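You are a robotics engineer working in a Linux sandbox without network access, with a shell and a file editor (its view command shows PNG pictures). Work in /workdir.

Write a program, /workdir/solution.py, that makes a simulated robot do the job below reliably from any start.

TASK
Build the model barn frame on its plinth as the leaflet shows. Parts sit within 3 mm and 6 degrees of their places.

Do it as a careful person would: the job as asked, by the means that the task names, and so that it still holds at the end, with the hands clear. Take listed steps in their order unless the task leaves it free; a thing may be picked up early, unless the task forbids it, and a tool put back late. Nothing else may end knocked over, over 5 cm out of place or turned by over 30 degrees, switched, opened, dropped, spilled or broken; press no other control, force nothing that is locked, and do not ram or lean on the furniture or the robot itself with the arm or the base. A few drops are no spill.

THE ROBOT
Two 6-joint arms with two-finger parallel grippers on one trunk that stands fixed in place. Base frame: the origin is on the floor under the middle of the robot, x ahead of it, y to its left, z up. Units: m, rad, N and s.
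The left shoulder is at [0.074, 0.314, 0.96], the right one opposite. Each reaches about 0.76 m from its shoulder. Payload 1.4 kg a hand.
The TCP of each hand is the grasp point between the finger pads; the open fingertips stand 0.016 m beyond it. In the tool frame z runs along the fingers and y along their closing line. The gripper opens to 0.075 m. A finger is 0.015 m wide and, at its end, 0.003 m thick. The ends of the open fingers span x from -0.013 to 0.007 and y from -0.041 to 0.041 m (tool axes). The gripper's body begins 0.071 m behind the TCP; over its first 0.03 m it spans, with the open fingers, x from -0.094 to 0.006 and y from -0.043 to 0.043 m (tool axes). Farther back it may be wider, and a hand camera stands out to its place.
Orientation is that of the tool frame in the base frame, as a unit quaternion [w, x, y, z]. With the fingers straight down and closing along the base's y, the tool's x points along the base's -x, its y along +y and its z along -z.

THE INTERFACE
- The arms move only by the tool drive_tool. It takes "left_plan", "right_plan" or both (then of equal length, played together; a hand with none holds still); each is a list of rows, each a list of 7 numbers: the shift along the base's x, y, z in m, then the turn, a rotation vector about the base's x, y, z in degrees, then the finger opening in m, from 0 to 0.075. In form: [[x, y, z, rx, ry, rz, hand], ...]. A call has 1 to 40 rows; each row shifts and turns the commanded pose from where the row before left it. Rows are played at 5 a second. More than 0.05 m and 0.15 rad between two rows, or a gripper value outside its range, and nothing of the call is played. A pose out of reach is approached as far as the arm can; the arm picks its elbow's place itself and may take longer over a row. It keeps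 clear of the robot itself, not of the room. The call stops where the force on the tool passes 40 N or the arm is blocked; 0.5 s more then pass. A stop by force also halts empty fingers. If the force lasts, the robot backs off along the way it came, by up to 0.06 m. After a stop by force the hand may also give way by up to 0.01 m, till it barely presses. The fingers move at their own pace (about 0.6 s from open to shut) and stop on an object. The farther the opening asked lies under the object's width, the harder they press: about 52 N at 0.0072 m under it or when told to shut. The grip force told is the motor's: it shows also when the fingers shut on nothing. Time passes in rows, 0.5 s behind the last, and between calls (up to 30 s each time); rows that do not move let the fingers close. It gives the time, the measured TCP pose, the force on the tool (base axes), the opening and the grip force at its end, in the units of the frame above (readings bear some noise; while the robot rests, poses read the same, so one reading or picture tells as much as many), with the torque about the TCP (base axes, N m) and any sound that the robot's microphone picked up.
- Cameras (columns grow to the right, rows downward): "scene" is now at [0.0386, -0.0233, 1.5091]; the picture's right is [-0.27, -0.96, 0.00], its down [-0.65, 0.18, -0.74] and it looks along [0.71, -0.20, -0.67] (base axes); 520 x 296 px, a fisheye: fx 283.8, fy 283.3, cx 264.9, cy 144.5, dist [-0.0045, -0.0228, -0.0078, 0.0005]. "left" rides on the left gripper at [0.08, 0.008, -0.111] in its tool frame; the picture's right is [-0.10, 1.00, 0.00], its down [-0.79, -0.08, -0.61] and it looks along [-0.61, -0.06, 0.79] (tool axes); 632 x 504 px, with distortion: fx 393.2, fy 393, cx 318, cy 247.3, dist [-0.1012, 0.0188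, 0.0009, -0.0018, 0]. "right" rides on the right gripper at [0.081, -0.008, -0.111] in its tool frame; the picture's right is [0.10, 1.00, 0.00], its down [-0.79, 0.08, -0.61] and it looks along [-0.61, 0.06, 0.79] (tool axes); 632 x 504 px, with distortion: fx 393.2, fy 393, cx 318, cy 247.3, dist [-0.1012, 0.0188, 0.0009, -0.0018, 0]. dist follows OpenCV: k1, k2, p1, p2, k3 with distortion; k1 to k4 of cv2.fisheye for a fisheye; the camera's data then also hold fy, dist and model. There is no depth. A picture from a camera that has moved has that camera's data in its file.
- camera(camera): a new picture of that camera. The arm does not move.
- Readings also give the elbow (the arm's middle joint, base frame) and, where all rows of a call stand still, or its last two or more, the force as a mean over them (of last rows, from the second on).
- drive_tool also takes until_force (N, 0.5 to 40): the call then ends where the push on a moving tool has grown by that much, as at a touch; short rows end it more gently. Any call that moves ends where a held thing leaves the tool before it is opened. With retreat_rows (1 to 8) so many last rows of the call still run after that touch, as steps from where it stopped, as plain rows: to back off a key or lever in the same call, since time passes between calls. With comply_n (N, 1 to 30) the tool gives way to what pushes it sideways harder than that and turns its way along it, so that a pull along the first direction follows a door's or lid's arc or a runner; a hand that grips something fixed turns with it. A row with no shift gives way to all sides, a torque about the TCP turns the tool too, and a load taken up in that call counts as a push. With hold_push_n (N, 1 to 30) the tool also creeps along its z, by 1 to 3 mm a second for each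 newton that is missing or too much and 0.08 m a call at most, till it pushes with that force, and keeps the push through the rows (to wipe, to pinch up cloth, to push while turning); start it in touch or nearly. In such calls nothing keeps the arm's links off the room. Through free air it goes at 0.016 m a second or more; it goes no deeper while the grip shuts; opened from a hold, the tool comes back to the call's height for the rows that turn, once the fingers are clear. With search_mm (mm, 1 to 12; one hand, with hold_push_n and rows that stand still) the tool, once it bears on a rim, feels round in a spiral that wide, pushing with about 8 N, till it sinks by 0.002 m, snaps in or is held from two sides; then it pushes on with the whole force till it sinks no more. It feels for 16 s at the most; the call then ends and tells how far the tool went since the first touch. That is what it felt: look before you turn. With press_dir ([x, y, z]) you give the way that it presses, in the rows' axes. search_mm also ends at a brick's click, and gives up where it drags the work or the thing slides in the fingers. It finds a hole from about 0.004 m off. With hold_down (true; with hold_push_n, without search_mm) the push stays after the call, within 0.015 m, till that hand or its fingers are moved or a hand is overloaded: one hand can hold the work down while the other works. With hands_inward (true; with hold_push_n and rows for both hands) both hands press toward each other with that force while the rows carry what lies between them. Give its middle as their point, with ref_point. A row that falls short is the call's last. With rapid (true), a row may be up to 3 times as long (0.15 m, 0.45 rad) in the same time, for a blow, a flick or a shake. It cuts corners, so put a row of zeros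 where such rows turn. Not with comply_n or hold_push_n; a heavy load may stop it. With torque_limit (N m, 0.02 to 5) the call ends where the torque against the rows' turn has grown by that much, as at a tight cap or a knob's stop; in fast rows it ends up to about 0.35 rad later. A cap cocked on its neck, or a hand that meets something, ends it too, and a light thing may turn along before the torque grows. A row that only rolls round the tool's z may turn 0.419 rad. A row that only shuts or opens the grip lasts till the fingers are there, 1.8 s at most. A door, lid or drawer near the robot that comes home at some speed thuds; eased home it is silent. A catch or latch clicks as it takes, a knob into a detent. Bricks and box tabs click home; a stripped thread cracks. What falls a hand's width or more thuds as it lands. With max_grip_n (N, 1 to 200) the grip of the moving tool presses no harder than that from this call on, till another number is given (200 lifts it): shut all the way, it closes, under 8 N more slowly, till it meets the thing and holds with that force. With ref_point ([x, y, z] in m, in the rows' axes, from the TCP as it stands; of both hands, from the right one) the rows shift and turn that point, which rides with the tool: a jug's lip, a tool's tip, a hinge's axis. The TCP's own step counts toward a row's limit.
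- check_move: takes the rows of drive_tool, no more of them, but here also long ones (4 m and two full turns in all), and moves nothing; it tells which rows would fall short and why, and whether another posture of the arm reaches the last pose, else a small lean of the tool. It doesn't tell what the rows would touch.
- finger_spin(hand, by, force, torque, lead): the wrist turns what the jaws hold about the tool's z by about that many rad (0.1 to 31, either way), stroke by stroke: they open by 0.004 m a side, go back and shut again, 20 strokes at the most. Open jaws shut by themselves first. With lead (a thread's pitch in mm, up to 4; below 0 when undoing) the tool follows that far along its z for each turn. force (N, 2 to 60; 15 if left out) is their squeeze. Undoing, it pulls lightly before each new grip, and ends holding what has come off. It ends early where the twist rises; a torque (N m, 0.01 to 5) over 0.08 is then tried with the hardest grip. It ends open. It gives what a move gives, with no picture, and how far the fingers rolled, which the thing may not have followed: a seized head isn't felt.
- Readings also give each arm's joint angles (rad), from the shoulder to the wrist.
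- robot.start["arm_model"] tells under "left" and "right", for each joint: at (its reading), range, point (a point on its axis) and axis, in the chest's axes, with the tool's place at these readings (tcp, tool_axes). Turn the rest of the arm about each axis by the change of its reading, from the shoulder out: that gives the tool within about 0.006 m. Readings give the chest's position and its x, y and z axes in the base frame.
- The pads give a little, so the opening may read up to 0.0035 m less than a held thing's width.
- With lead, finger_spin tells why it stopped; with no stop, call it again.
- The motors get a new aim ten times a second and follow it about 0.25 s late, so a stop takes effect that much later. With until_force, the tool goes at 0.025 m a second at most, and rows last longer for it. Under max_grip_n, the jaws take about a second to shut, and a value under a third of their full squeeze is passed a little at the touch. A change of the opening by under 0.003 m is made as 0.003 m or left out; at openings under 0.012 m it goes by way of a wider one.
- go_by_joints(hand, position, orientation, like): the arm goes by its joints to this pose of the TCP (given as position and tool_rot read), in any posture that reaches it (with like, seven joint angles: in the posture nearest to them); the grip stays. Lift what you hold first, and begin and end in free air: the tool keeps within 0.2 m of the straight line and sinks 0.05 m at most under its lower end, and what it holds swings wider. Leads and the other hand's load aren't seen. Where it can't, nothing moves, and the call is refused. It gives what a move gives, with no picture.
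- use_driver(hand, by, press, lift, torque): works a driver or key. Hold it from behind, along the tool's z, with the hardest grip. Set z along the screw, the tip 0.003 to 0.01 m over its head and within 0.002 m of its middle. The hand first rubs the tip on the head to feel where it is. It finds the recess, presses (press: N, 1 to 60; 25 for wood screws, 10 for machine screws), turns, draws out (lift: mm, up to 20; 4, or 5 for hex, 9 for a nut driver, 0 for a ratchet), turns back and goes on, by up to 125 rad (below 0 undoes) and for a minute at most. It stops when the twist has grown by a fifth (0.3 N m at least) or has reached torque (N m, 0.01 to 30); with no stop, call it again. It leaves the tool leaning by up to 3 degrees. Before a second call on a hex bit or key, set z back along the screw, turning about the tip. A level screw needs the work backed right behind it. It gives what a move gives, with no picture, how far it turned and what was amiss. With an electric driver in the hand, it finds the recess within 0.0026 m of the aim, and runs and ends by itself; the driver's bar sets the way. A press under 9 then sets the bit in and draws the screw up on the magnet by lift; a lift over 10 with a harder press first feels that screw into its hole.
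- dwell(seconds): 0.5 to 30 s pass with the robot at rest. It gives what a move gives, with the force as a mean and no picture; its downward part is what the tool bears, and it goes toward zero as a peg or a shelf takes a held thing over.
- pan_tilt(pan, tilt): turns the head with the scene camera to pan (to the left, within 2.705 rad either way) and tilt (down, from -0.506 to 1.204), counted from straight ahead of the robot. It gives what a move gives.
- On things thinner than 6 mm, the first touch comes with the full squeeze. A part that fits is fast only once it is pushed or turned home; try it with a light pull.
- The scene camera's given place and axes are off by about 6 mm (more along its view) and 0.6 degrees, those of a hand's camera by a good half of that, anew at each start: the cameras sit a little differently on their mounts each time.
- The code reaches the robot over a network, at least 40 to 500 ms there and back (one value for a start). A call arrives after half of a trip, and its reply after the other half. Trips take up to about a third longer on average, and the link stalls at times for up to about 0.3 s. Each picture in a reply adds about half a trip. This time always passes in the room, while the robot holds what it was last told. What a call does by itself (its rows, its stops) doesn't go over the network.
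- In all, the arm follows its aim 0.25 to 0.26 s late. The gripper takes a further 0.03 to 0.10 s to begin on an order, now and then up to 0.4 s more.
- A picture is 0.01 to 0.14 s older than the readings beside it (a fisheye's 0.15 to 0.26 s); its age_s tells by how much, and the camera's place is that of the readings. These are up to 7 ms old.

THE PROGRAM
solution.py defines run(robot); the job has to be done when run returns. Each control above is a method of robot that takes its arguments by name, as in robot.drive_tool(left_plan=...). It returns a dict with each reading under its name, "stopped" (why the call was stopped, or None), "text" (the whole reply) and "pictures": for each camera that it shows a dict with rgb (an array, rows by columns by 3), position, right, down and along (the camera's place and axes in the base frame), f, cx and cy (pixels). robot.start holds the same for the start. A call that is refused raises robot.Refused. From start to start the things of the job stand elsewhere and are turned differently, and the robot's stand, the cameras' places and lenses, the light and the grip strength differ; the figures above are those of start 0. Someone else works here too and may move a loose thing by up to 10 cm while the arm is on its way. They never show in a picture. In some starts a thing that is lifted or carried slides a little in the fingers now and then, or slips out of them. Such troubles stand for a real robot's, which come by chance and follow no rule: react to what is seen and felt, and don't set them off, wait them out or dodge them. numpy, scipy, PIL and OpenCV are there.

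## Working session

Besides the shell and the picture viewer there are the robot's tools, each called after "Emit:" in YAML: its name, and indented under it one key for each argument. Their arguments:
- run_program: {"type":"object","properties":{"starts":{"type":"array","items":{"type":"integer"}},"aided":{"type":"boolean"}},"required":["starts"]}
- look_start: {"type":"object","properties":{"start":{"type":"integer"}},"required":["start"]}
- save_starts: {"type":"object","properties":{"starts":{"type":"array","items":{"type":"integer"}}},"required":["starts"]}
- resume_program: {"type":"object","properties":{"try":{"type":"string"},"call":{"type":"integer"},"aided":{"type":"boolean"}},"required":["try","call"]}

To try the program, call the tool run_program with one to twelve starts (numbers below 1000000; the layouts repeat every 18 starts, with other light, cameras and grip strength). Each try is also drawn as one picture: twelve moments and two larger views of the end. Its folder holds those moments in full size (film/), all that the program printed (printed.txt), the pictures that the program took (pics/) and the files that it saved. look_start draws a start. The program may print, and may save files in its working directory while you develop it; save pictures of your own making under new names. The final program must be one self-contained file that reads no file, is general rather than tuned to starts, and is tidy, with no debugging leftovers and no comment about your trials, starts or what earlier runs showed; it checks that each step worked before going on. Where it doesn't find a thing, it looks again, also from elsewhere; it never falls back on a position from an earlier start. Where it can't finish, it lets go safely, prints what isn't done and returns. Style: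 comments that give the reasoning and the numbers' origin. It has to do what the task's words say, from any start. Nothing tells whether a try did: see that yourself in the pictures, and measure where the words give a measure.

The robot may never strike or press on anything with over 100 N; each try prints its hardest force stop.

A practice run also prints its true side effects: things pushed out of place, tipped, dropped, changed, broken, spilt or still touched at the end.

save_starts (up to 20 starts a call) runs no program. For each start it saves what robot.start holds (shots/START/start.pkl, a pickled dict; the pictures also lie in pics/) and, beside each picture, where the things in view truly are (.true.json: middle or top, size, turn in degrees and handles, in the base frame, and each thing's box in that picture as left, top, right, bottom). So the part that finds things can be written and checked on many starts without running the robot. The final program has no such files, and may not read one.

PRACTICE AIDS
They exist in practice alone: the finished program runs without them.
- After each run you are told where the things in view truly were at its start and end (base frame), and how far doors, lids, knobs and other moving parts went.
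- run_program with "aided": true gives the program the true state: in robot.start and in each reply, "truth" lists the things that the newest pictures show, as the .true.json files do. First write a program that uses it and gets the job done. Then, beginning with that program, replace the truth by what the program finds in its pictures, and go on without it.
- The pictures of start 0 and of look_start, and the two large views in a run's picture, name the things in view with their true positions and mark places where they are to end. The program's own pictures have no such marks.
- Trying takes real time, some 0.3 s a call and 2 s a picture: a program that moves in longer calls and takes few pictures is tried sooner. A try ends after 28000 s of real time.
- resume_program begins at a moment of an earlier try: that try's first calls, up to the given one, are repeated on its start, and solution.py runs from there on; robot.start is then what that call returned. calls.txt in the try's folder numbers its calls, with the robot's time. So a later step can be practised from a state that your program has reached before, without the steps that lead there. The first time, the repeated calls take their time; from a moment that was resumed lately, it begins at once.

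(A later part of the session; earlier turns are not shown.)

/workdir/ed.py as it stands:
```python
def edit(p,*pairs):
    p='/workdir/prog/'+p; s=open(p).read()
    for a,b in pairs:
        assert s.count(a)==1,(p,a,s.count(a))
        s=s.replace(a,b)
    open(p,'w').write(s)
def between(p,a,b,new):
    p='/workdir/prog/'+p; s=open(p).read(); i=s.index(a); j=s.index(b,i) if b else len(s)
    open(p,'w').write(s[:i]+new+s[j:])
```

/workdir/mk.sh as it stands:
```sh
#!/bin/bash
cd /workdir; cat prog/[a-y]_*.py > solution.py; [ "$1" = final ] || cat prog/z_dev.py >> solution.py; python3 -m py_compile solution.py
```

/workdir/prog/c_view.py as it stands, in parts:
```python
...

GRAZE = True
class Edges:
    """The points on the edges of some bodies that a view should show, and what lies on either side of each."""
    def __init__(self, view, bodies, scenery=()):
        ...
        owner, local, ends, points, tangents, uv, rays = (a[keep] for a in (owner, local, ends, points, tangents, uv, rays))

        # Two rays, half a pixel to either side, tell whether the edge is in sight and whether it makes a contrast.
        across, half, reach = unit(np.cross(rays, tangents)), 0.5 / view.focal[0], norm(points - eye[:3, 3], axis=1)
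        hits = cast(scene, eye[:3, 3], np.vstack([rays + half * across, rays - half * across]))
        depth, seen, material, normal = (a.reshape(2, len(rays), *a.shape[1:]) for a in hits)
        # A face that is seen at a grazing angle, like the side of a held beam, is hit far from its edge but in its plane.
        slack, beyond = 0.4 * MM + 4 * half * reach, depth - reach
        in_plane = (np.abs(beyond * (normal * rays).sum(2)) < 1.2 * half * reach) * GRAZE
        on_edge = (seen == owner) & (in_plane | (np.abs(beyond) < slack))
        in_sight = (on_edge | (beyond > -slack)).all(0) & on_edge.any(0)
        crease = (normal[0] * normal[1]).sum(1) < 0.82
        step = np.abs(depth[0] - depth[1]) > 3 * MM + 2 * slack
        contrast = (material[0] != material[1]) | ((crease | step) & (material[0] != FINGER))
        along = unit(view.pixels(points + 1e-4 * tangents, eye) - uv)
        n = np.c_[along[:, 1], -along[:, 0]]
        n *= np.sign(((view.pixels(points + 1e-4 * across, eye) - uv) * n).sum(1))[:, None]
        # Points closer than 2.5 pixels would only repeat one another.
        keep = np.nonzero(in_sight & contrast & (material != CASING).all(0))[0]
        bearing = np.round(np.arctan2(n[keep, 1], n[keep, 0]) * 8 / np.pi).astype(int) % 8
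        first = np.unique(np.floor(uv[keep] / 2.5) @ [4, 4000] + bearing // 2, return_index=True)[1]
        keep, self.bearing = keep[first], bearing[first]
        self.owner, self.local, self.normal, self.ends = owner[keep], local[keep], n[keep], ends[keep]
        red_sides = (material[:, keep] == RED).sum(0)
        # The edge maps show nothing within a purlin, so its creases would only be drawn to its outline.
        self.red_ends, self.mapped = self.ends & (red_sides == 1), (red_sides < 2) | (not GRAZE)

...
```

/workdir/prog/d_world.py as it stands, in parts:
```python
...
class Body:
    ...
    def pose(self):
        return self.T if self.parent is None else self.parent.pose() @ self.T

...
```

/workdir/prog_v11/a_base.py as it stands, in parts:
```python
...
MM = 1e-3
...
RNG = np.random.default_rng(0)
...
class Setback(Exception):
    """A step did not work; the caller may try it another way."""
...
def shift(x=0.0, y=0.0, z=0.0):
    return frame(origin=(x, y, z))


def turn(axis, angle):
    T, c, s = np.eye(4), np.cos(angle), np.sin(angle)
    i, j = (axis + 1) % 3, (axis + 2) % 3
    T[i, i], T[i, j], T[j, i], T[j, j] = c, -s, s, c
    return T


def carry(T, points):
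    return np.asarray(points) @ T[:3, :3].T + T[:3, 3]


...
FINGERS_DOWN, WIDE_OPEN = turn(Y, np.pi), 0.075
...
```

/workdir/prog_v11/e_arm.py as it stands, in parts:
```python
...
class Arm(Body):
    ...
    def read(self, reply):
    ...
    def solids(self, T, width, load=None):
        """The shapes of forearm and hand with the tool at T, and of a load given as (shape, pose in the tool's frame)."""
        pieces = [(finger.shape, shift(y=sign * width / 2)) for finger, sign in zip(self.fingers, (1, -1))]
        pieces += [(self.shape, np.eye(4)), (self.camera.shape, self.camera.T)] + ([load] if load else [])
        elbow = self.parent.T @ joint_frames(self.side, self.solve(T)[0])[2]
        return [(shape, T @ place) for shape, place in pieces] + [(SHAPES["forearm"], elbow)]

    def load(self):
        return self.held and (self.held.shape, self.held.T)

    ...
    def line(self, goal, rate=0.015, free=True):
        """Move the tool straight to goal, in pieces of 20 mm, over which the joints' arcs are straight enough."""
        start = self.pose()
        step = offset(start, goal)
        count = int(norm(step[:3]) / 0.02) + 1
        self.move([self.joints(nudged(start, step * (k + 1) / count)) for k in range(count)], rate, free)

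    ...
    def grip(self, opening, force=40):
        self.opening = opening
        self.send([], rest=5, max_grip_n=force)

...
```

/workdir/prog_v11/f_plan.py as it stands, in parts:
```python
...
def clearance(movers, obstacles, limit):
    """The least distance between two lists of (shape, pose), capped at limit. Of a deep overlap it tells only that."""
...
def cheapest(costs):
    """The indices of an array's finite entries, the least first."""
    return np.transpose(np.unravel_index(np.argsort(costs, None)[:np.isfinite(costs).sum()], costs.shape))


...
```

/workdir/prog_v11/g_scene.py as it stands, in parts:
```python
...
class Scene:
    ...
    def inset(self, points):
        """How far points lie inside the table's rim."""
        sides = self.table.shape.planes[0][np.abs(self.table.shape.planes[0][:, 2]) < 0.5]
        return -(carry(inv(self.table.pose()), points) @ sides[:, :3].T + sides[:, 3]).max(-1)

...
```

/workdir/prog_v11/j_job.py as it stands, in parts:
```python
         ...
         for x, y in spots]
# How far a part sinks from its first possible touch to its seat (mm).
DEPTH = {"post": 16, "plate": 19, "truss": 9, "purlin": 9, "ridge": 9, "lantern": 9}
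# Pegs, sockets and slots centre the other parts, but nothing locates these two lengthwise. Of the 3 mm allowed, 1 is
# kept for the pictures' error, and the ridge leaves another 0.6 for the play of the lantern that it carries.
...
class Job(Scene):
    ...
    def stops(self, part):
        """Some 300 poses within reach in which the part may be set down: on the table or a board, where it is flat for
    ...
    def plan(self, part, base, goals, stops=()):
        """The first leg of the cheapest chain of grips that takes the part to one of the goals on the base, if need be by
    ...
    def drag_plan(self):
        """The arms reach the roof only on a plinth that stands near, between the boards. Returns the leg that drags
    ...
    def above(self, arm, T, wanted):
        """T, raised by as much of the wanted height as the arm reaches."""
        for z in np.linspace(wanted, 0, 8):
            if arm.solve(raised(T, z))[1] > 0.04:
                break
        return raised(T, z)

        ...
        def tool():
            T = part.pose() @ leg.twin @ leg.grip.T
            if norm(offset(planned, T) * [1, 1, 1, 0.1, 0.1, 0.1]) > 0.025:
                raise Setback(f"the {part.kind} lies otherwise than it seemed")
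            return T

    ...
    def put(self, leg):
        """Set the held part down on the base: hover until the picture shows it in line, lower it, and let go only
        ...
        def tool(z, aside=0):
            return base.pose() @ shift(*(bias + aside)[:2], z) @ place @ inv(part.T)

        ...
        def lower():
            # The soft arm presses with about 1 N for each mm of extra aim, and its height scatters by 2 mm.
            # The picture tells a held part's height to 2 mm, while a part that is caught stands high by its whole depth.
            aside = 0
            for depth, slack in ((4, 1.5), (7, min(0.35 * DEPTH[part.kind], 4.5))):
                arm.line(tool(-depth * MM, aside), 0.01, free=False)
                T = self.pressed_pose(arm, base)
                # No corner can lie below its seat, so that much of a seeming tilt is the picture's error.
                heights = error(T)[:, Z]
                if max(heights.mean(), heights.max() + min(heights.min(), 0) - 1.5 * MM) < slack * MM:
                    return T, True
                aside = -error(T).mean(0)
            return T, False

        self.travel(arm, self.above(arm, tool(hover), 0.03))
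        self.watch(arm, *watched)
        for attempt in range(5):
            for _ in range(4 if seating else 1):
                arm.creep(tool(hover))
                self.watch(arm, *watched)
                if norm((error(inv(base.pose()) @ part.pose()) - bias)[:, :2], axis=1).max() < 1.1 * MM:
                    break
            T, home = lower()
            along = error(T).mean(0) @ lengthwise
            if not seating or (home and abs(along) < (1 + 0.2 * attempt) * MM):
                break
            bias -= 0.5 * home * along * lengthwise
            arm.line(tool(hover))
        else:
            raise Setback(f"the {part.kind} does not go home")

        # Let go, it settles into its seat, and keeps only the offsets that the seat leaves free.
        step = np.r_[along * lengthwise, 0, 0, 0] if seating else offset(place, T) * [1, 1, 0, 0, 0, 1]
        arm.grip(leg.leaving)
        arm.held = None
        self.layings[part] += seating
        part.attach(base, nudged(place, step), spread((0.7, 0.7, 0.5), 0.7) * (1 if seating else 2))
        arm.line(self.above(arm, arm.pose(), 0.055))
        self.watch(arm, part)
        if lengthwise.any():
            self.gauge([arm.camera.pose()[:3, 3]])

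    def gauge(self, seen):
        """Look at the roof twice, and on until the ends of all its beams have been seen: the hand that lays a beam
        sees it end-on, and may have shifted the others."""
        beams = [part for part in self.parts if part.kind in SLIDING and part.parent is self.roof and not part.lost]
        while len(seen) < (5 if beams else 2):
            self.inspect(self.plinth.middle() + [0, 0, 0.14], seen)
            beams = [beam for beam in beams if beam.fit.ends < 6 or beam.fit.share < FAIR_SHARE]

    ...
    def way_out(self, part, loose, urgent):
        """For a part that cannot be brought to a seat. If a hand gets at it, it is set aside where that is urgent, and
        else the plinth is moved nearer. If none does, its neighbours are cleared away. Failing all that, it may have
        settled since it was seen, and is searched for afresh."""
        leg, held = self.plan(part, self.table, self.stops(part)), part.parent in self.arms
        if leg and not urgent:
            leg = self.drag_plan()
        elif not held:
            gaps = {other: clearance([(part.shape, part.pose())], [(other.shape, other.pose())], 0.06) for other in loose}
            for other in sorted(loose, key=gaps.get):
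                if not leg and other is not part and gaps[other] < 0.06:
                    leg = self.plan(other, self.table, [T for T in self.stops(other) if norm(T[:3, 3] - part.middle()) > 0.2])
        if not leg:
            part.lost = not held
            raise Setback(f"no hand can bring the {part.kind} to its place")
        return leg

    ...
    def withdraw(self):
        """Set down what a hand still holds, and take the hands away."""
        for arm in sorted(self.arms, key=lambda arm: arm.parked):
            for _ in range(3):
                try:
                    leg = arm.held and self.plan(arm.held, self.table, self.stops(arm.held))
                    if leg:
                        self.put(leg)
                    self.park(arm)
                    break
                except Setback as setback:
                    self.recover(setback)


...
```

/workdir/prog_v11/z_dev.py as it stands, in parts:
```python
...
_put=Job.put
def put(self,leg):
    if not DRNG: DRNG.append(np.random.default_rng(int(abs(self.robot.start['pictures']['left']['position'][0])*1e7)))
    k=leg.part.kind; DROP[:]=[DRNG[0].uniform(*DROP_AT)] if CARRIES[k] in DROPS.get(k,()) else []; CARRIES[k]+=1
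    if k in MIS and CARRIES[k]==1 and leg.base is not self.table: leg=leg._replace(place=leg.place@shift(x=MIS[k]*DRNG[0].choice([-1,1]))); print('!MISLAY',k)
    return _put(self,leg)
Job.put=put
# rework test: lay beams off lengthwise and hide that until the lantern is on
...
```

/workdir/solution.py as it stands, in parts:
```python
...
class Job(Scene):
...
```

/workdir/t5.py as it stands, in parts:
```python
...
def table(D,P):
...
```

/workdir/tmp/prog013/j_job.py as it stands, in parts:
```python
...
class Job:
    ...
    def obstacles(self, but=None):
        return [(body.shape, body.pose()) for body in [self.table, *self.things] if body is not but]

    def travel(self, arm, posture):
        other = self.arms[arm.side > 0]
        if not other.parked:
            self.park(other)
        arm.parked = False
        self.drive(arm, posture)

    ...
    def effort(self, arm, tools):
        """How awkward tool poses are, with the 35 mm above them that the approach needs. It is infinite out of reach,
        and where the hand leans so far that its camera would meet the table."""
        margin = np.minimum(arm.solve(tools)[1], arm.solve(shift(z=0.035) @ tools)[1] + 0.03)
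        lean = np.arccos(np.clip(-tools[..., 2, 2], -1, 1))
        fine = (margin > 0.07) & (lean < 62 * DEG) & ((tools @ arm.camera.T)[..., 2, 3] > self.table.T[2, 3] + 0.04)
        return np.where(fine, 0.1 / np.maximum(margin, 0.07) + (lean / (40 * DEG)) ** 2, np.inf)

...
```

```bash
cd /workdir; python - <<'E'
import re
for r,kind in (('runs/029_start427','post'),('runs/026_start405','post'),('runs/026_start403','post')):
    t=open(r+'/log.txt').read()
    for leg in t.split('\nLEG ')[1:]:
        if leg.startswith(kind) and leg.count('P put')>5:
            print(r,'\n'.join(l[:165] for l in leg.split('\n')[:24] if 'reach' not in l)); break
E
```

```text
runs/029_start427 post left cost 10.4 pitch 0 open 16/16 to [282.9  53.5 753.8] yaw -0 up [0. 0. 1.]  (0.1s)
182 l  pick  d[ 0.4 -0.4 -0. ] slip[-3.6  0.2  0.8][ 0.1 -2.2  0.3] post:125/0.55 low 
184 l  put   d[0.4 0.4 0.6] err[-1.6  0.8 51.5][-0.5  0.3 -0.1] slip[-0.5 -0.1  0.1][ 0.1 -0.3  0. ] post:125/0.57 low 
187 l  put   d[-0.7 -0.8  0.4] err[-1.  -1.8 21.8][-0.5  0.2 -0.1] slip[-0.1  0.   0. ][-0. -0. -0.] post:124/0.54 low 
190 l  put   d[-0.7 -0.5  0.2] err[-0.2 -1.4 21.9][-0.5  0.4  0.1] slip[-0.   0.   0.1][-0.  0. -0.] post:121/0.55 low 
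193 l  put   d[-0.1 -0.3  0.4] err[-0.5 -1.6 21.7][-0.1 -0.1 -0.2] slip[-0.  0.  0.][-0.  0.  0.] post:124/0.55 low 
196 l  put   d[-0.4 -0.   0.3] err[-0.9  0.2 20.6][-0.   0.1  0.3] slip[-0.   0.   0.1][-0.  0. -0.] post:120/0.56 low 
198 lP put   d[-0.2  0.2  0.5] err[-1.3  0.2  5. ][-0.3  0.2 -0.3] roof[0. 0. 0.] slip[-0.8  0.   0.4][ 0.  -0.5  0.2] post:107/0.52 low 
200 lP put   d[-0.7  0.2  0.7] err[-1.9  0.4  5.1][-0.2  0.6 -0.5] roof[0. 0. 0.] slip[-0.1  0.2  0.3][-0.1 -0.1  0.1] post:106/0.49 low 
204 l  put   d[-0.5 -0.1  0.4] err[ 0.  -0.7 22.4][-0.1  0.1 -0.3] slip[-0.   0.   0.1][-0.   0.  -0.1] post:122/0.55 low 
206 lP put   d[-0.   0.5  0.3] err[-1.9  0.4  5.1][-0.   0.4 -0.4] roof[0. 0. 0.] slip[-0.1  0.2  0.2][-0.1 -0.   0.1] post:110/0.51 low 
208 lP put   d[-0.7 -0.5  1.2] err[-1.3  0.2  4.9][-0.3  0.1 -0.2] roof[0. 0. 0.] slip[-0.7  0.1  0.4][-0.  -0.4  0.1] post:111/0.51 low 
212 l  put   d[-0.4 -0.2 -0.3] err[-0.5 -0.5 20.3][-0.2  0.2  0.1] slip[-0.   0.   0.1][-0.  0. -0.] post:119/0.54 low 
214 lP put   d[-0.   0.3  0.9] err[-1.7  0.2  4.7][-0.1  0.4  0.1] roof[0. 0. 0.] slip[-0.4  0.2  0.5][-0.1 -0.3  0.1] post:111/0.52 low 
216 lP put   d[-0.7 -0.6  1.3] err[-1.4  0.1  4.9][-0.3  0.4  0.1] roof[0. 0. 0.] slip[-0.7  0.1  0.4][-0.1 -0.5  0.1] post:111/0.51 low 
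220 l  put   d[-0.6 -0.5  0.5] err[ 0.2 -1.6 22.8][-0.1 -0.1  0.3] slip[-0.   0.   0.1][-0.  0. -0.] post:122/0.54 low 
223 l  put   d[-0.1  0.3  0.1] err[-0.2  0.4 23. ][-0.   0.1  0. ] slip[-0.   0.   0.1][-0.  0. -0.] post:121/0.52 low 
225 lP put   d[-0.   0.3  0.5] err[-1.5  0.5  4.4][-0.2  0.1  0. ] roof[0. 0. 0.] slip[-0.6  0.2  0.6][-0.1 -0.5  0.1] post:111/0.54 low 
227 lP put   d[-0.8 -0.2  0.6] err[-1.5  0.5  4.5][-0.2  0.2 -0.2] roof[0. 0. 0.] slip[-0.6  0.2  0.5][-0.1 -0.4  0.1] post:114/0.53 low 
runs/026_start405 post left cost 13.8 pitch 55 open 16/16 to [290.4 121.1 753.1] yaw -91 up [ 0. -0.  1.]  (2.1s)
249 l  pick  d[-0.5  0.1 -0.1] slip[-0.2 -0.1 -0.7][ 0.1  0.3 -0. ] post:114/0.67 low 
252 l  put   d[ 0.8  1.7 -0.8] err[ 1.1  0.7 51.2][-0.2  0.1 -0.4] slip[ 0.  -0.  -0.1][ 0.   0.1 -0. ] post:111/0.64 low 
255 l  put   d[ 0.   0.4 -0.9] err[-1.3 -1.4 20.2][-0.3  0.2 -0.2] slip[-0.1 -0.   0.1][-0. -0. -0.] post:114/0.65 low 
258 l  put   d[ 0.4  0.7 -0.1] err[ 0.   0.6 22.5][-0.   0.1  0.1] slip[ 0.  -0.  -0.1][0. 0. 0.] post:113/0.59 low plat:66/0.45
260 lP put   d[ 0.7 -0.3  0.9] err[ -0.7 -15.4  19.2][-4.5  1.5 -2.1] roof[0. 0. 0.] slip[ 0.6 -2.1 -1.3][ 1.8  0.9 -0.5] post:102/0.55 low 
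262 lP put   d[0.1 0.  0.6] err[ -0.3 -12.6  18. ][-7.   0.3 -3.4] roof[0. 0. 0.] slip[ 1.9 -2.  -1. ][ 1.8  1.3 -0.4] post:95/0.59 low 
266 l  put   d[ 0.1  0.4 -0.1] err[ 2.4  2.4 29.5][ 3.9 -0.5 -0.7] slip[ 4.3 -0.3 -7. ][0.4 5.6 0.1] post:103/0.66 low plat:67/0.44
269 l  put   d[-0.2  0.4 -0.9] err[-2.4  2.7 20.4][ 0.5  0.2 -0. ] slip[ 0.1 -0.  -0.2][0.1 0.1 0.1] post:95/0.77 low 
272 l  put   d[ 0.2  0.4 -0.5] err[-1.4  1.3 21.6][ 0.1  0.6 -0. ] slip[ 0.1 -0.  -0.1][0.1 0.1 0. ] post:90/0.73 low 
275 l  put   d[-0.   0.8 -0.8] err[ 0.7  0.6 22. ][-0.1 -0.2  0.2] slip[ 0.1  0.  -0.1][-0.   0.1 -0. ] post:91/0.74 low 
277 lP put   d[0.5 0.3 1. ] err[  0.5 -15.4  18.5][-5.3  0.6 -2. ] roof[0. 0. 0.] slip[ 0.4 -1.7 -1. ][ 1.4  0.6 -0.7] post:84/0.54 low 
279 lP put   d[-0.1 -0.3  1. ] err[  2.2 -11.   18.7][-6.3 -1.1 -2.6] roof[0. 0. 0.] slip[ 0.7 -0.4 -1.4][ 0.4  0.9 -0. ] post:83/0.51 low 
283 l  put   d[ 0.3  0.8 -1. ] err[-0.8 -2.9 25.2][-0.8 -0.1 -0.5] slip[ 0.1  0.  -0.2][-0.1  0.2 -0. ] post:89/0.62 low 
286 l  put   d[-0.2  0.   0. ] err[-0.8 -1.5 22.7][-0.4  0.1 -0. ] slip[ 0.1  0.  -0.2][-0.   0.1 -0. ] post:88/0.68 low plat:65/0.44
289 l  put   d[-0.2  0.5 -0.7] err[-1.4  0.  21.7][0.  0.5 0.2] slip[ 0.1  0.  -0.2][0.  0.1 0. ] post:88/0.73 low 
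292 l  put   d[-0.3  0.5 -0.5] err[ 1.   1.5 22.8][ 0.6 -0.5  0.4] slip[ 0.1  0.  -0.1][-0.2  0.1 -0.1] post:91/0.74 low 
294 lP put   d[0.9 0.4 1.1] err[  1.3 -16.4  18.2][-5.2  0.4 -2.3] roof[0. 0. 0.] slip[ 0.3 -1.8 -1.4][ 1.4  0.7 -0.7] post:82/0.59 low 
296 lP put   d[ 0.4 -0.8  1.8] err[ 3.3 -8.5 18.4][-6.3 -0.5 -2.1] roof[0. 0. 0.] slip[ 0.9 -0.4 -0.9][ 0.3  0.7 -0.1] post:80/0.56 low 
```

```bash
cd /workdir; awk '$1>=170 && $1<=182' runs/029_start427/log.txt | cut -c1-200;  python ov.py runs/029_start427 -c 3 -z 200,180,420,440 179 182 196
```

```text
171 l  reach d[-0.2  1.5 -1.2] err[ 0.9  1.4 48.9][ 0.4 -0.2  0.3] post:115/0.52 low 
173 l  reach d[ 0.4 -0.4  0.4] err[ 0.4 -2.8 -3.5][ 0.4 -0.1  2.4] post:133/0.62 low 
177 l  reach d[ 0.1  0.5 -0. ] err[ 0.   0.6 45.9][-0.7  0.8 -0. ] post:115/0.63 low 
179 l  reach d[-0.   0.9 -0.2] err[1.1 3.5 2. ][-1.4 -0.2  1.3] post:131/0.51 low 
182 l  pick  d[ 0.4 -0.4 -0. ] slip[-3.6  0.2  0.8][ 0.1 -2.2  0.3] post:125/0.55 low 
```

View /workdir/tmp/a.png

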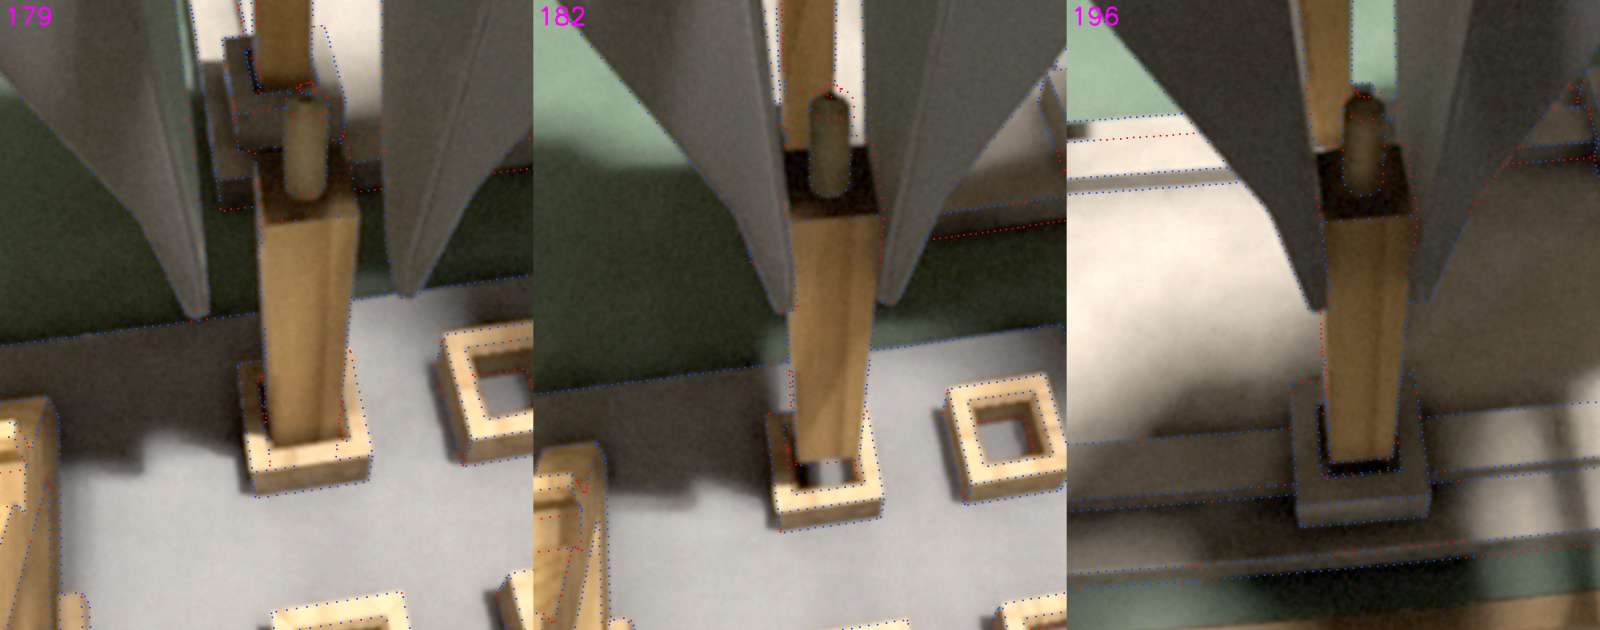

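```bash
cd /workdir; python - <<'E'
exec(open('ed.py').read())
edit('c_view.py',("GRAZE = True\n",""),(" < 1.2 * half * reach) * GRAZE"," < 1.2 * half * reach)"),("in_plane = (np.abs(beyond * (normal * rays).sum(2)) < 1.2 * half * reach)","in_plane = np.abs(beyond * (normal * rays).sum(2)) < 1.2 * half * reach"),
 ("(red_sides < 2) | (not GRAZE)","red_sides < 2"))
edit('j_job.py',
("""# How far a part sinks from its first possible touch to its seat (mm).
DEPTH = {"post": 16, "plate": 19, "truss": 9, "purlin": 9, "ridge": 9, "lantern": 9}
""","""# How far a part sinks from its first possible touch to its seat (mm), and how high it may seem to stand and yet count as
# home: the picture tells a held part's height to about 2 mm, while a part that is caught stands high by its whole depth.
# Only a plate can jam half way.
DEPTH = {"post": 16, "plate": 19, "truss": 9, "purlin": 9, "ridge": 9, "lantern": 9}
SEEMS_HOME = {"post": 7, "plate": 4.5, "truss": 3.2, "purlin": 3.2, "ridge": 3.2, "lantern": 3.2}
"""),
("""            # The picture tells a held part's height to 2 mm, while a part that is caught stands high by its whole depth.
""",""),
("(7, min(0.35 * DEPTH[part.kind], 4.5))","(7, SEEMS_HOME[part.kind])"),
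("""        for attempt in range(5):
            for _ in range(4 if seating else 1):""","""        refusals = 0
        for attempt in itertools.count():
            for _ in range(4 if seating else 1):"""),
("""            arm.line(tool(hover))
        else:
            raise Setback(f"the {part.kind} does not go home")
""","""            arm.line(tool(hover))
            refusals += not home
            if refusals == 3 or attempt == 5:
                # The pictures may have the grip wrong, and each press turns the part in it: it is to be taken anew.
                part.misses = 1
                raise Setback(f"the {part.kind} does not go home")
"""),
("""    def gauge(self, seen):""",'''    def let_go(self, arm):
        """The last resort for a part that sits so askew in the fingers that it cannot be set down squarely: it is let go
        4 mm over a free spot of the table, as low as the hand can hold it, and searched for later."""
        part, tools = arm.held, []
        lowest = np.vstack([carry(part.T, part.shape.outline), [0, 0, 0.02]])
        for x, y, yaw, pitch in RNG.uniform((0.2, -0.62, -np.pi, -0.7), (0.65, 0.62, np.pi, 0.7), (3000, 4)):
            T = shift(x, y) @ turn(Z, yaw) @ turn(Y, pitch) @ FINGERS_DOWN
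            tools.append(self.table.pose() @ shift(z=4 * MM - carry(T, lowest)[:, Z].min()) @ T)
        tools, others = np.array(tools), self.obstacles(part)[1:]
        costs = self.effort(arm, tools) + 100 * (tools @ part.T @ shift(*part.shape.middle))[:, Z, 3]
        for T in tools[cheapest(costs)[:, 0]]:
            if self.inset(carry(T, lowest)).min() > 0.04 and clearance(arm.solids(T, WIDE_OPEN, arm.load()), others, 0.02) >= 0.02:
                self.attempt = arm, T
                self.travel(arm, self.above(arm, T, 0.03))
                arm.line(T, free=False)
                arm.grip(arm.width + 16 * MM)
                break
        raise Setback(f"the {part.kind} cannot be set down squarely")

    def gauge(self, seen):'''),
("""        leg, held = self.plan(part, self.table, self.stops(part)), part.parent in self.arms
        if leg and not urgent:
            leg = self.drag_plan()
        elif not held:
""","""        leg = self.plan(part, self.table, self.stops(part))
        if leg and not urgent:
            leg = self.drag_plan()
        elif not leg and part.parent in self.arms:
            self.let_go(part.parent)
        elif not leg:
"""),
("part.lost = not held","part.lost = True"),
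("""                    leg = arm.held and self.plan(arm.held, self.table, self.stops(arm.held))
                    if leg:
                        self.put(leg)
""","""                    if arm.held:
                        self.put(self.way_out(arm.held, [], True))
"""))
E
sed -n '/def way_out/,/def advance/p' prog/j_job.py
```

```text
    def way_out(self, part, loose, urgent):
        """For a part that cannot be brought to a seat. If a hand gets at it, it is set aside where that is urgent, and
        else the plinth is moved nearer. If none does, its neighbours are cleared away. Failing all that, it may have
        settled since it was seen, and is searched for afresh."""
        leg = self.plan(part, self.table, self.stops(part))
        if leg and not urgent:
            leg = self.drag_plan()
        elif not leg and part.parent in self.arms:
            self.let_go(part.parent)
        elif not leg:
            gaps = {other: clearance([(part.shape, part.pose())], [(other.shape, other.pose())], 0.06) for other in loose}
            for other in sorted(loose, key=gaps.get):
                if not leg and other is not part and gaps[other] < 0.06:
                    leg = self.plan(other, self.table, [T for T in self.stops(other) if norm(T[:3, 3] - part.middle()) > 0.2])
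        if not leg:
            part.lost = True
            raise Setback(f"no hand can bring the {part.kind} to its place")
        return leg

    def advance(self):
```

```bash
cd /workdir; python - <<'E'
exec(open('ed.py').read())
edit('z_dev.py',("""    return _put(self,leg)
Job.put=put""","""    if FORCE and CARRIES[k]==1 and leg.base is not self.table:
        u=DRNG[0].uniform()
        if u<.3: print('!LETGO',k); self.let_go(leg.arm)
        elif u<.6:
            print('!REFUSE',k); old=Job.pressed_pose; Job.pressed_pose=lambda s,a,b:shift(z=.009)@old(s,a,b)
            try: return _put(self,leg)
            finally: Job.pressed_pose=old
    return _put(self,leg)
FORCE=True
Job.put=put"""))
E
./mk.sh; python -c "import ast;ast.parse(open('solution.py').read())"
```

```text
(no output)
```

Emit:
run_program:
  starts: [421,433,434,435,436,437]
  aided: true

```text
start 421: the program ran to its end; ended at 1365 s after 591 calls; force stops 0; side effects: none; picture: runs/030_start421/film.png
truly, at the start (base frame, m): barn plinth middle [0.61, 0.012, 0.755], turned -89.0 degrees; barn post middle [0.437, 0.32, 0.805], turned -94.0 degrees; barn post middle [0.433, 0.265, 0.805], turned -94.0 degrees; barn post middle [0.428, 0.211, 0.805], turned -94.0 degrees; barn post middle [0.485, 0.317, 0.805], turned -94.0 degrees; barn post middle [0.481, 0.262, 0.805], turned -94.0 degrees; barn post middle [0.476, 0.207, 0.805], turned -94.0 degrees; wall plate middle [0.547, -0.167, 0.762], turned 1.0 degrees; wall plate middle [0.548, -0.211, 0.762], turned 1.0 degrees; roof truss middle [0.544, 0.257, 0.782], turned -94.0 degrees; roof truss middle [0.599, 0.252, 0.782], turned -94.0 degrees; roof truss middle [0.654, 0.248, 0.782], turned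 -94.0 degrees; roof purlin middle [0.548, -0.253, 0.765], turned 1.0 degrees; roof purlin middle [0.549, -0.293, 0.765], turned 1.0 degrees; ridge beam middle [0.549, -0.334, 0.768], turned 1.0 degrees; roof lantern middle [0.475, -0.438, 0.754], turned 1.0 degrees
truly, at the end (base frame, m): barn plinth middle [0.426, -0.004, 0.755], turned -89.0 degrees; barn post middle [0.473, -0.004, 0.811], turned -89.0 degrees; barn post middle [0.474, -0.1, 0.811], turned -90.0 degrees; barn post middle [0.378, -0.1, 0.811], turned -180.0 degrees; barn post middle [0.377, -0.004, 0.811], turned -90.0 degrees; barn post middle [0.472, 0.093, 0.811], turned -90.0 degrees; barn post middle [0.376, 0.092, 0.811], turned 91.0 degrees; wall plate middle [0.378, -0.004, 0.855], turned 91.0 degrees; wall plate middle [0.473, -0.004, 0.855], turned 91.0 degrees; roof truss middle [0.427, -0.1, 0.894], turned -179.0 degrees; roof truss middle [0.426, -0.004, 0.894], turned -179.0 degrees; roof truss middle [0.425, 0.093, 0.894], turned -180.0 degrees; roof purlin middle [0.388, -0.004, 0.902], turned 91.0 degrees; roof purlin middle [0.464, -0.003, 0.902], turned 91.0 degrees; ridge beam middle [0.426, -0.002, 0.931], turned 91.0 degrees; roof lantern middle [0.426, -0.002, 0.957], turned 90.0 degrees
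!at 22 the plinth is not where it was
!verified 35 plinth [553.9  28.6 740. ] yaw 90 up [0. 0. 1.] (6.4s)
!REFUSE purlin
!at 403 the purlin does not go home
!REFUSE lantern
!at 550 the lantern does not go home
The frame is built.
calls 591 pics 217 legs 21 cpu 111

start 433: the program ran to its end; ended at 1706 s after 746 calls; force stops 0; side effects: none; picture: runs/030_start433/film.png
truly, at the start (base frame, m): barn plinth middle [0.419, 0.022, 0.755], turned -99.0 degrees; barn post middle [0.278, 0.315, 0.805], turned -90.0 degrees; barn post middle [0.278, 0.26, 0.805], turned -90.0 degrees; barn post middle [0.278, 0.205, 0.805], turned -90.0 degrees; barn post middle [0.326, 0.315, 0.805], turned -90.0 degrees; barn post middle [0.326, 0.26, 0.805], turned -90.0 degrees; barn post middle [0.326, 0.205, 0.805], turned -90.0 degrees; wall plate middle [0.402, -0.168, 0.762], turned 3.0 degrees; wall plate middle [0.404, -0.212, 0.762], turned 3.0 degrees; roof truss middle [0.39, 0.26, 0.782], turned -90.0 degrees; roof truss middle [0.445, 0.26, 0.782], turned -90.0 degrees; roof truss middle [0.5, 0.26, 0.782], turned -90.0 degrees; roof purlin middle [0.406, -0.254, 0.765], turned 3.0 degrees; roof purlin middle [0.408, -0.294, 0.765], turned 3.0 degrees; ridge beam middle [0.41, -0.335, 0.768], turned 3.0 degrees; roof lantern middle [0.383, -0.393, 0.772], turned -163.0 degrees
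truly, at the end (base frame, m): barn plinth middle [0.323, 0.004, 0.755], turned -99.0 degrees; barn post middle [0.355, -0.098, 0.811], turned 171.0 degrees; barn post middle [0.291, 0.107, 0.811], turned -99.0 degrees; barn post middle [0.37, -0.003, 0.811], turned -99.0 degrees; barn post middle [0.26, -0.083, 0.811], turned 171.0 degrees; barn post middle [0.385, 0.092, 0.811], turned -99.0 degrees; barn post middle [0.275, 0.012, 0.811], turned -99.0 degrees; wall plate middle [0.275, 0.012, 0.855], turned 81.0 degrees; wall plate middle [0.371, -0.003, 0.855], turned 81.0 degrees; roof truss middle [0.308, -0.091, 0.894], turned 171.0 degrees; roof truss middle [0.323, 0.005, 0.894], turned 171.0 degrees; roof truss middle [0.338, 0.1, 0.894], turned 171.0 degrees; roof purlin middle [0.36, -0.002, 0.902], turned 81.0 degrees; roof purlin middle [0.286, 0.011, 0.902], turned 81.0 degrees; ridge beam middle [0.323, 0.004, 0.931], turned 81.0 degrees; roof lantern middle [0.323, 0.003, 0.957], turned -99.0 degrees
!at 23 the plinth is not where it was
!verified 36 plinth [492.7  11.1 739.5] yaw 82 up [-0. -0.  1.] (5.8s)
!LETGO post
!at 78 the post cannot be set down squarely
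!verified 85 post [258.8 473.  747.8] yaw 74 up [ 0.1  1.  -0. ] (2.6s)
!REFUSE plate
!at 271 the plate does not go home
!REFUSE truss
!at 375 the truss does not go home
!LETGO purlin
!at 476 the purlin cannot be set down squarely
!verified 483 purlin [ 382.7 -482.9  740. ] yaw 9 up [-0. -0.  1.] (2.4s)
!REFUSE ridge
!at 592 the ridge does not go home
!REFUSE lantern
!at 699 the lantern does not go home
The frame is built.
calls 746 pics 273 legs 27 cpu 146

start 434: the program ran to its end; ended at 1565 s after 634 calls; force stops 0; side effects: none; picture: runs/030_start434/film.png
truly, at the start (base frame, m): barn plinth middle [0.612, 0.113, 0.755], turned -84.0 degrees; barn post middle [0.445, 0.422, 0.805], turned -91.0 degrees; barn post middle [0.444, 0.367, 0.805], turned -91.0 degrees; barn post middle [0.443, 0.312, 0.805], turned -91.0 degrees; barn post middle [0.493, 0.421, 0.805], turned -91.0 degrees; barn post middle [0.492, 0.366, 0.805], turned -91.0 degrees; barn post middle [0.491, 0.311, 0.805], turned -91.0 degrees; wall plate middle [0.53, -0.066, 0.762], turned -3.0 degrees; wall plate middle [0.527, -0.11, 0.762], turned -3.0 degrees; roof truss middle [0.556, 0.365, 0.782], turned -91.0 degrees; roof truss middle [0.611, 0.363, 0.782], turned -91.0 degrees; roof truss middle [0.666, 0.362, 0.782], turned -91.0 degrees; roof purlin middle [0.496, -0.137, 0.765], turned -3.0 degrees; roof purlin middle [0.522, -0.191, 0.765], turned -3.0 degrees; ridge beam middle [0.52, -0.232, 0.768], turned -3.0 degrees; roof lantern middle [0.552, -0.341, 0.754], turned -5.0 degrees
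truly, at the end (base frame, m): barn plinth middle [0.444, 0.113, 0.755], turned -91.0 degrees; barn post middle [0.494, 0.208, 0.811], turned 89.0 degrees; barn post middle [0.491, 0.016, 0.811], turned 179.0 degrees; barn post middle [0.398, 0.21, 0.811], turned -91.0 degrees; barn post middle [0.396, 0.114, 0.811], turned -91.0 degrees; barn post middle [0.394, 0.018, 0.811], turned -91.0 degrees; wall plate middle [0.493, 0.112, 0.855], turned -91.0 degrees; wall plate middle [0.397, 0.114, 0.855], turned 89.0 degrees; roof truss middle [0.443, 0.018, 0.894], turned 179.0 degrees; roof truss middle [0.445, 0.113, 0.894], turned 179.0 degrees; roof truss middle [0.447, 0.209, 0.894], turned 179.0 degrees; roof purlin middle [0.407, 0.114, 0.902], turned 89.0 degrees; roof purlin middle [0.483, 0.112, 0.902], turned 89.0 degrees; ridge beam middle [0.445, 0.113, 0.931], turned 89.0 degrees; roof lantern middle [0.445, 0.114, 0.957], turned 89.0 degrees; post and truss board middle [0.556, 0.365, 0.752], turned -91.0 degrees
!REFUSE post
!at 100 the post does not go home
!REFUSE plate
!at 319 the plate does not go home
!at 323 the plate cannot be set down squarely
!verified 330 plate [548.3 520.4 740.4] yaw -18 up [0. 0. 1.] (2.7s)
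!LETGO ridge
!at 535 the ridge cannot be set down squarely
!verified 542 ridge [ 542.5 -448.7  740.4] yaw -175 up [0. 0. 1.] (2.5s)
!at 569 there is no free path
!at 570 there is no free path
The frame is built.
calls 634 pics 227 legs 23 cpu 118

start 435: the program ran to its end; ended at 1693 s after 669 calls; force stops 0; side effects: none; picture: runs/030_start435/film.png
truly, at the start (base frame, m): barn plinth middle [0.559, 0.012, 0.755], turned -76.0 degrees; barn post middle [0.437, 0.327, 0.805], turned -93.0 degrees; barn post middle [0.434, 0.272, 0.805], turned -93.0 degrees; barn post middle [0.431, 0.217, 0.805], turned -93.0 degrees; barn post middle [0.485, 0.325, 0.805], turned -93.0 degrees; barn post middle [0.482, 0.27, 0.805], turned -93.0 degrees; barn post middle [0.479, 0.215, 0.805], turned -93.0 degrees; wall plate middle [0.54, -0.164, 0.762], turned 0.0 degrees; wall plate middle [0.54, -0.208, 0.762], turned 0.0 degrees; roof truss middle [0.546, 0.266, 0.782], turned -93.0 degrees; roof truss middle [0.601, 0.263, 0.782], turned -93.0 degrees; roof truss middle [0.656, 0.26, 0.782], turned -93.0 degrees; roof purlin middle [0.54, -0.25, 0.765], turned 0.0 degrees; roof purlin middle [0.54, -0.29, 0.765], turned 0.0 degrees; ridge beam middle [0.54, -0.331, 0.768], turned 0.0 degrees; roof lantern middle [0.569, -0.403, 0.772], turned -96.0 degrees
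truly, at the end (base frame, m): barn plinth middle [0.442, -0.004, 0.755], turned -91.0 degrees; barn post middle [0.49, -0.005, 0.811], turned -91.0 degrees; barn post middle [0.488, -0.101, 0.811], turned 179.0 degrees; barn post middle [0.392, -0.099, 0.811], turned 179.0 degrees; barn post middle [0.394, -0.003, 0.811], turned -91.0 degrees; barn post middle [0.492, 0.091, 0.811], turned -91.0 degrees; barn post middle [0.396, 0.093, 0.811], turned -91.0 degrees; wall plate middle [0.49, -0.004, 0.855], turned 89.0 degrees; wall plate middle [0.394, -0.004, 0.855], turned -91.0 degrees; roof truss middle [0.441, -0.1, 0.894], turned 179.0 degrees; roof truss middle [0.442, -0.004, 0.894], turned 179.0 degrees; roof truss middle [0.444, 0.093, 0.894], turned 179.0 degrees; roof purlin middle [0.404, -0.004, 0.902], turned 89.0 degrees; roof purlin middle [0.48, -0.005, 0.902], turned 89.0 degrees; ridge beam middle [0.442, -0.003, 0.931], turned 89.0 degrees; roof lantern middle [0.442, -0.003, 0.957], turned -91.0 degrees
!REFUSE post
!at 90 the post does not go home
!LETGO plate
!at 264 the plate cannot be set down squarely
!verified 271 plate [ 406.5 -457.9  747. ] yaw 109 up [-0.  1.  0.] (2.9s)
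MEET right [ 475.4 -141.4  895.1] yaw -19 up [ 0.  -0.7  0.7] taker grip x -38 pitch 20 cost 14.8 (0
!REFUSE truss
!at 397 the truss does not go home
!LETGO lantern
!at 626 the lantern cannot be set down squarely
!verified 633 lantern [ 406.1 -447.5  740.3] yaw -112 up [-0.  0.  1.] (2.2s)
The frame is built.
calls 669 pics 244 legs 23 cpu 122

start 436: the program ran to its end; ended at 1421 s after 646 calls; force stops 0; side effects: none; picture: runs/030_start436/film.png
truly, at the start (base frame, m): barn plinth middle [0.481, 0.158, 0.755], turned -86.0 degrees; barn post middle [0.335, 0.469, 0.805], turned -90.0 degrees; barn post middle [0.335, 0.414, 0.805], turned -90.0 degrees; barn post middle [0.335, 0.359, 0.805], turned -90.0 degrees; barn post middle [0.383, 0.469, 0.805], turned -90.0 degrees; barn post middle [0.383, 0.414, 0.805], turned -90.0 degrees; barn post middle [0.383, 0.359, 0.805], turned -90.0 degrees; wall plate middle [0.446, -0.015, 0.762], turned 5.0 degrees; wall plate middle [0.45, -0.059, 0.762], turned 5.0 degrees; roof truss middle [0.447, 0.414, 0.782], turned -90.0 degrees; roof truss middle [0.502, 0.414, 0.782], turned -90.0 degrees; roof truss middle [0.557, 0.414, 0.782], turned -90.0 degrees; roof purlin middle [0.454, -0.101, 0.765], turned 5.0 degrees; roof purlin middle [0.457, -0.14, 0.765], turned 5.0 degrees; ridge beam middle [0.461, -0.181, 0.768], turned 5.0 degrees; roof lantern middle [0.432, -0.223, 0.772], turned -100.0 degrees
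truly, at the end (base frame, m): barn plinth middle [0.333, 0.148, 0.755], turned -93.0 degrees; barn post middle [0.385, 0.242, 0.811], turned 87.0 degrees; barn post middle [0.381, 0.146, 0.811], turned 87.0 degrees; barn post middle [0.377, 0.05, 0.811], turned 87.0 degrees; barn post middle [0.289, 0.246, 0.811], turned 87.0 degrees; barn post middle [0.285, 0.15, 0.811], turned 87.0 degrees; barn post middle [0.281, 0.054, 0.811], turned 177.0 degrees; wall plate middle [0.381, 0.146, 0.855], turned -93.0 degrees; wall plate middle [0.285, 0.15, 0.855], turned 88.0 degrees; roof truss middle [0.329, 0.053, 0.894], turned 177.0 degrees; roof truss middle [0.333, 0.148, 0.894], turned 177.0 degrees; roof truss middle [0.337, 0.244, 0.894], turned 178.0 degrees; roof purlin middle [0.295, 0.151, 0.902], turned 88.0 degrees; roof purlin middle [0.371, 0.146, 0.902], turned 88.0 degrees; ridge beam middle [0.333, 0.147, 0.931], turned 88.0 degrees; roof lantern middle [0.333, 0.147, 0.957], turned -92.0 degrees
!REFUSE plate
!at 263 the plate does not go home
!at 267 the plate cannot be set down squarely
!verified 274 plate [513.5 174.  739.4] yaw -77 up [0. 0. 1.] (3.0s)
!REFUSE truss
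!at 385 the truss does not go home
!LETGO purlin
!at 485 the purlin cannot be set down squarely
!verified 492 purlin [ 434.9 -374.5  740.6] yaw -179 up [0. 0. 1.] (2.4s)
!LETGO lantern
!at 601 the lantern cannot be set down squarely
!verified 608 lantern [ 422.8 -407.7  754.2] yaw 66 up [-1.  -0.   0.1] (3.2s)
The frame is built.
calls 646 pics 231 legs 21 cpu 123

start 437: the program ran to its end; ended at 1137 s after 530 calls; force stops 0; side effects: none; picture: runs/030_start437/film.png
truly, at the start (base frame, m): barn plinth middle [0.508, 0.025, 0.755], turned 147.0 degrees; barn post middle [0.378, 0.315, 0.805], turned -90.0 degrees; barn post middle [0.378, 0.26, 0.805], turned -90.0 degrees; barn post middle [0.378, 0.205, 0.805], turned -90.0 degrees; barn post middle [0.426, 0.315, 0.805], turned -90.0 degrees; barn post middle [0.426, 0.26, 0.805], turned -90.0 degrees; barn post middle [0.426, 0.205, 0.805], turned -90.0 degrees; wall plate middle [0.49, -0.164, 0.762], turned 0.0 degrees; wall plate middle [0.49, -0.208, 0.762], turned 0.0 degrees; roof truss middle [0.49, 0.26, 0.782], turned -90.0 degrees; roof truss middle [0.545, 0.26, 0.782], turned -90.0 degrees; roof truss middle [0.6, 0.26, 0.782], turned -90.0 degrees; roof purlin middle [0.49, -0.25, 0.765], turned 0.0 degrees; roof purlin middle [0.49, -0.29, 0.765], turned 0.0 degrees; ridge beam middle [0.49, -0.331, 0.768], turned 0.0 degrees; roof lantern middle [0.372, -0.436, 0.754], turned 149.0 degrees
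truly, at the end (base frame, m): barn plinth middle [0.397, 0.008, 0.755], turned 88.0 degrees; barn post middle [0.353, 0.106, 0.811], turned 178.0 degrees; barn post middle [0.443, -0.089, 0.811], turned -92.0 degrees; barn post middle [0.446, 0.007, 0.811], turned -92.0 degrees; barn post middle [0.347, -0.086, 0.811], turned 178.0 degrees; barn post middle [0.449, 0.102, 0.811], turned -92.0 degrees; barn post middle [0.35, 0.01, 0.811], turned -92.0 degrees; wall plate middle [0.349, 0.01, 0.855], turned 88.0 degrees; wall plate middle [0.446, 0.006, 0.855], turned 88.0 degrees; roof truss middle [0.395, -0.088, 0.894], turned 178.0 degrees; roof truss middle [0.398, 0.008, 0.894], turned 179.0 degrees; roof truss middle [0.401, 0.104, 0.894], turned 178.0 degrees; roof purlin middle [0.36, 0.011, 0.902], turned 88.0 degrees; roof purlin middle [0.436, 0.008, 0.902], turned 88.0 degrees; ridge beam middle [0.398, 0.009, 0.931], turned 88.0 degrees; roof lantern middle [0.398, 0.009, 0.957], turned -92.0 degrees
!REFUSE post
!at 114 the post does not go home
The frame is built.
calls 530 pics 191 legs 18 cpu 99
```

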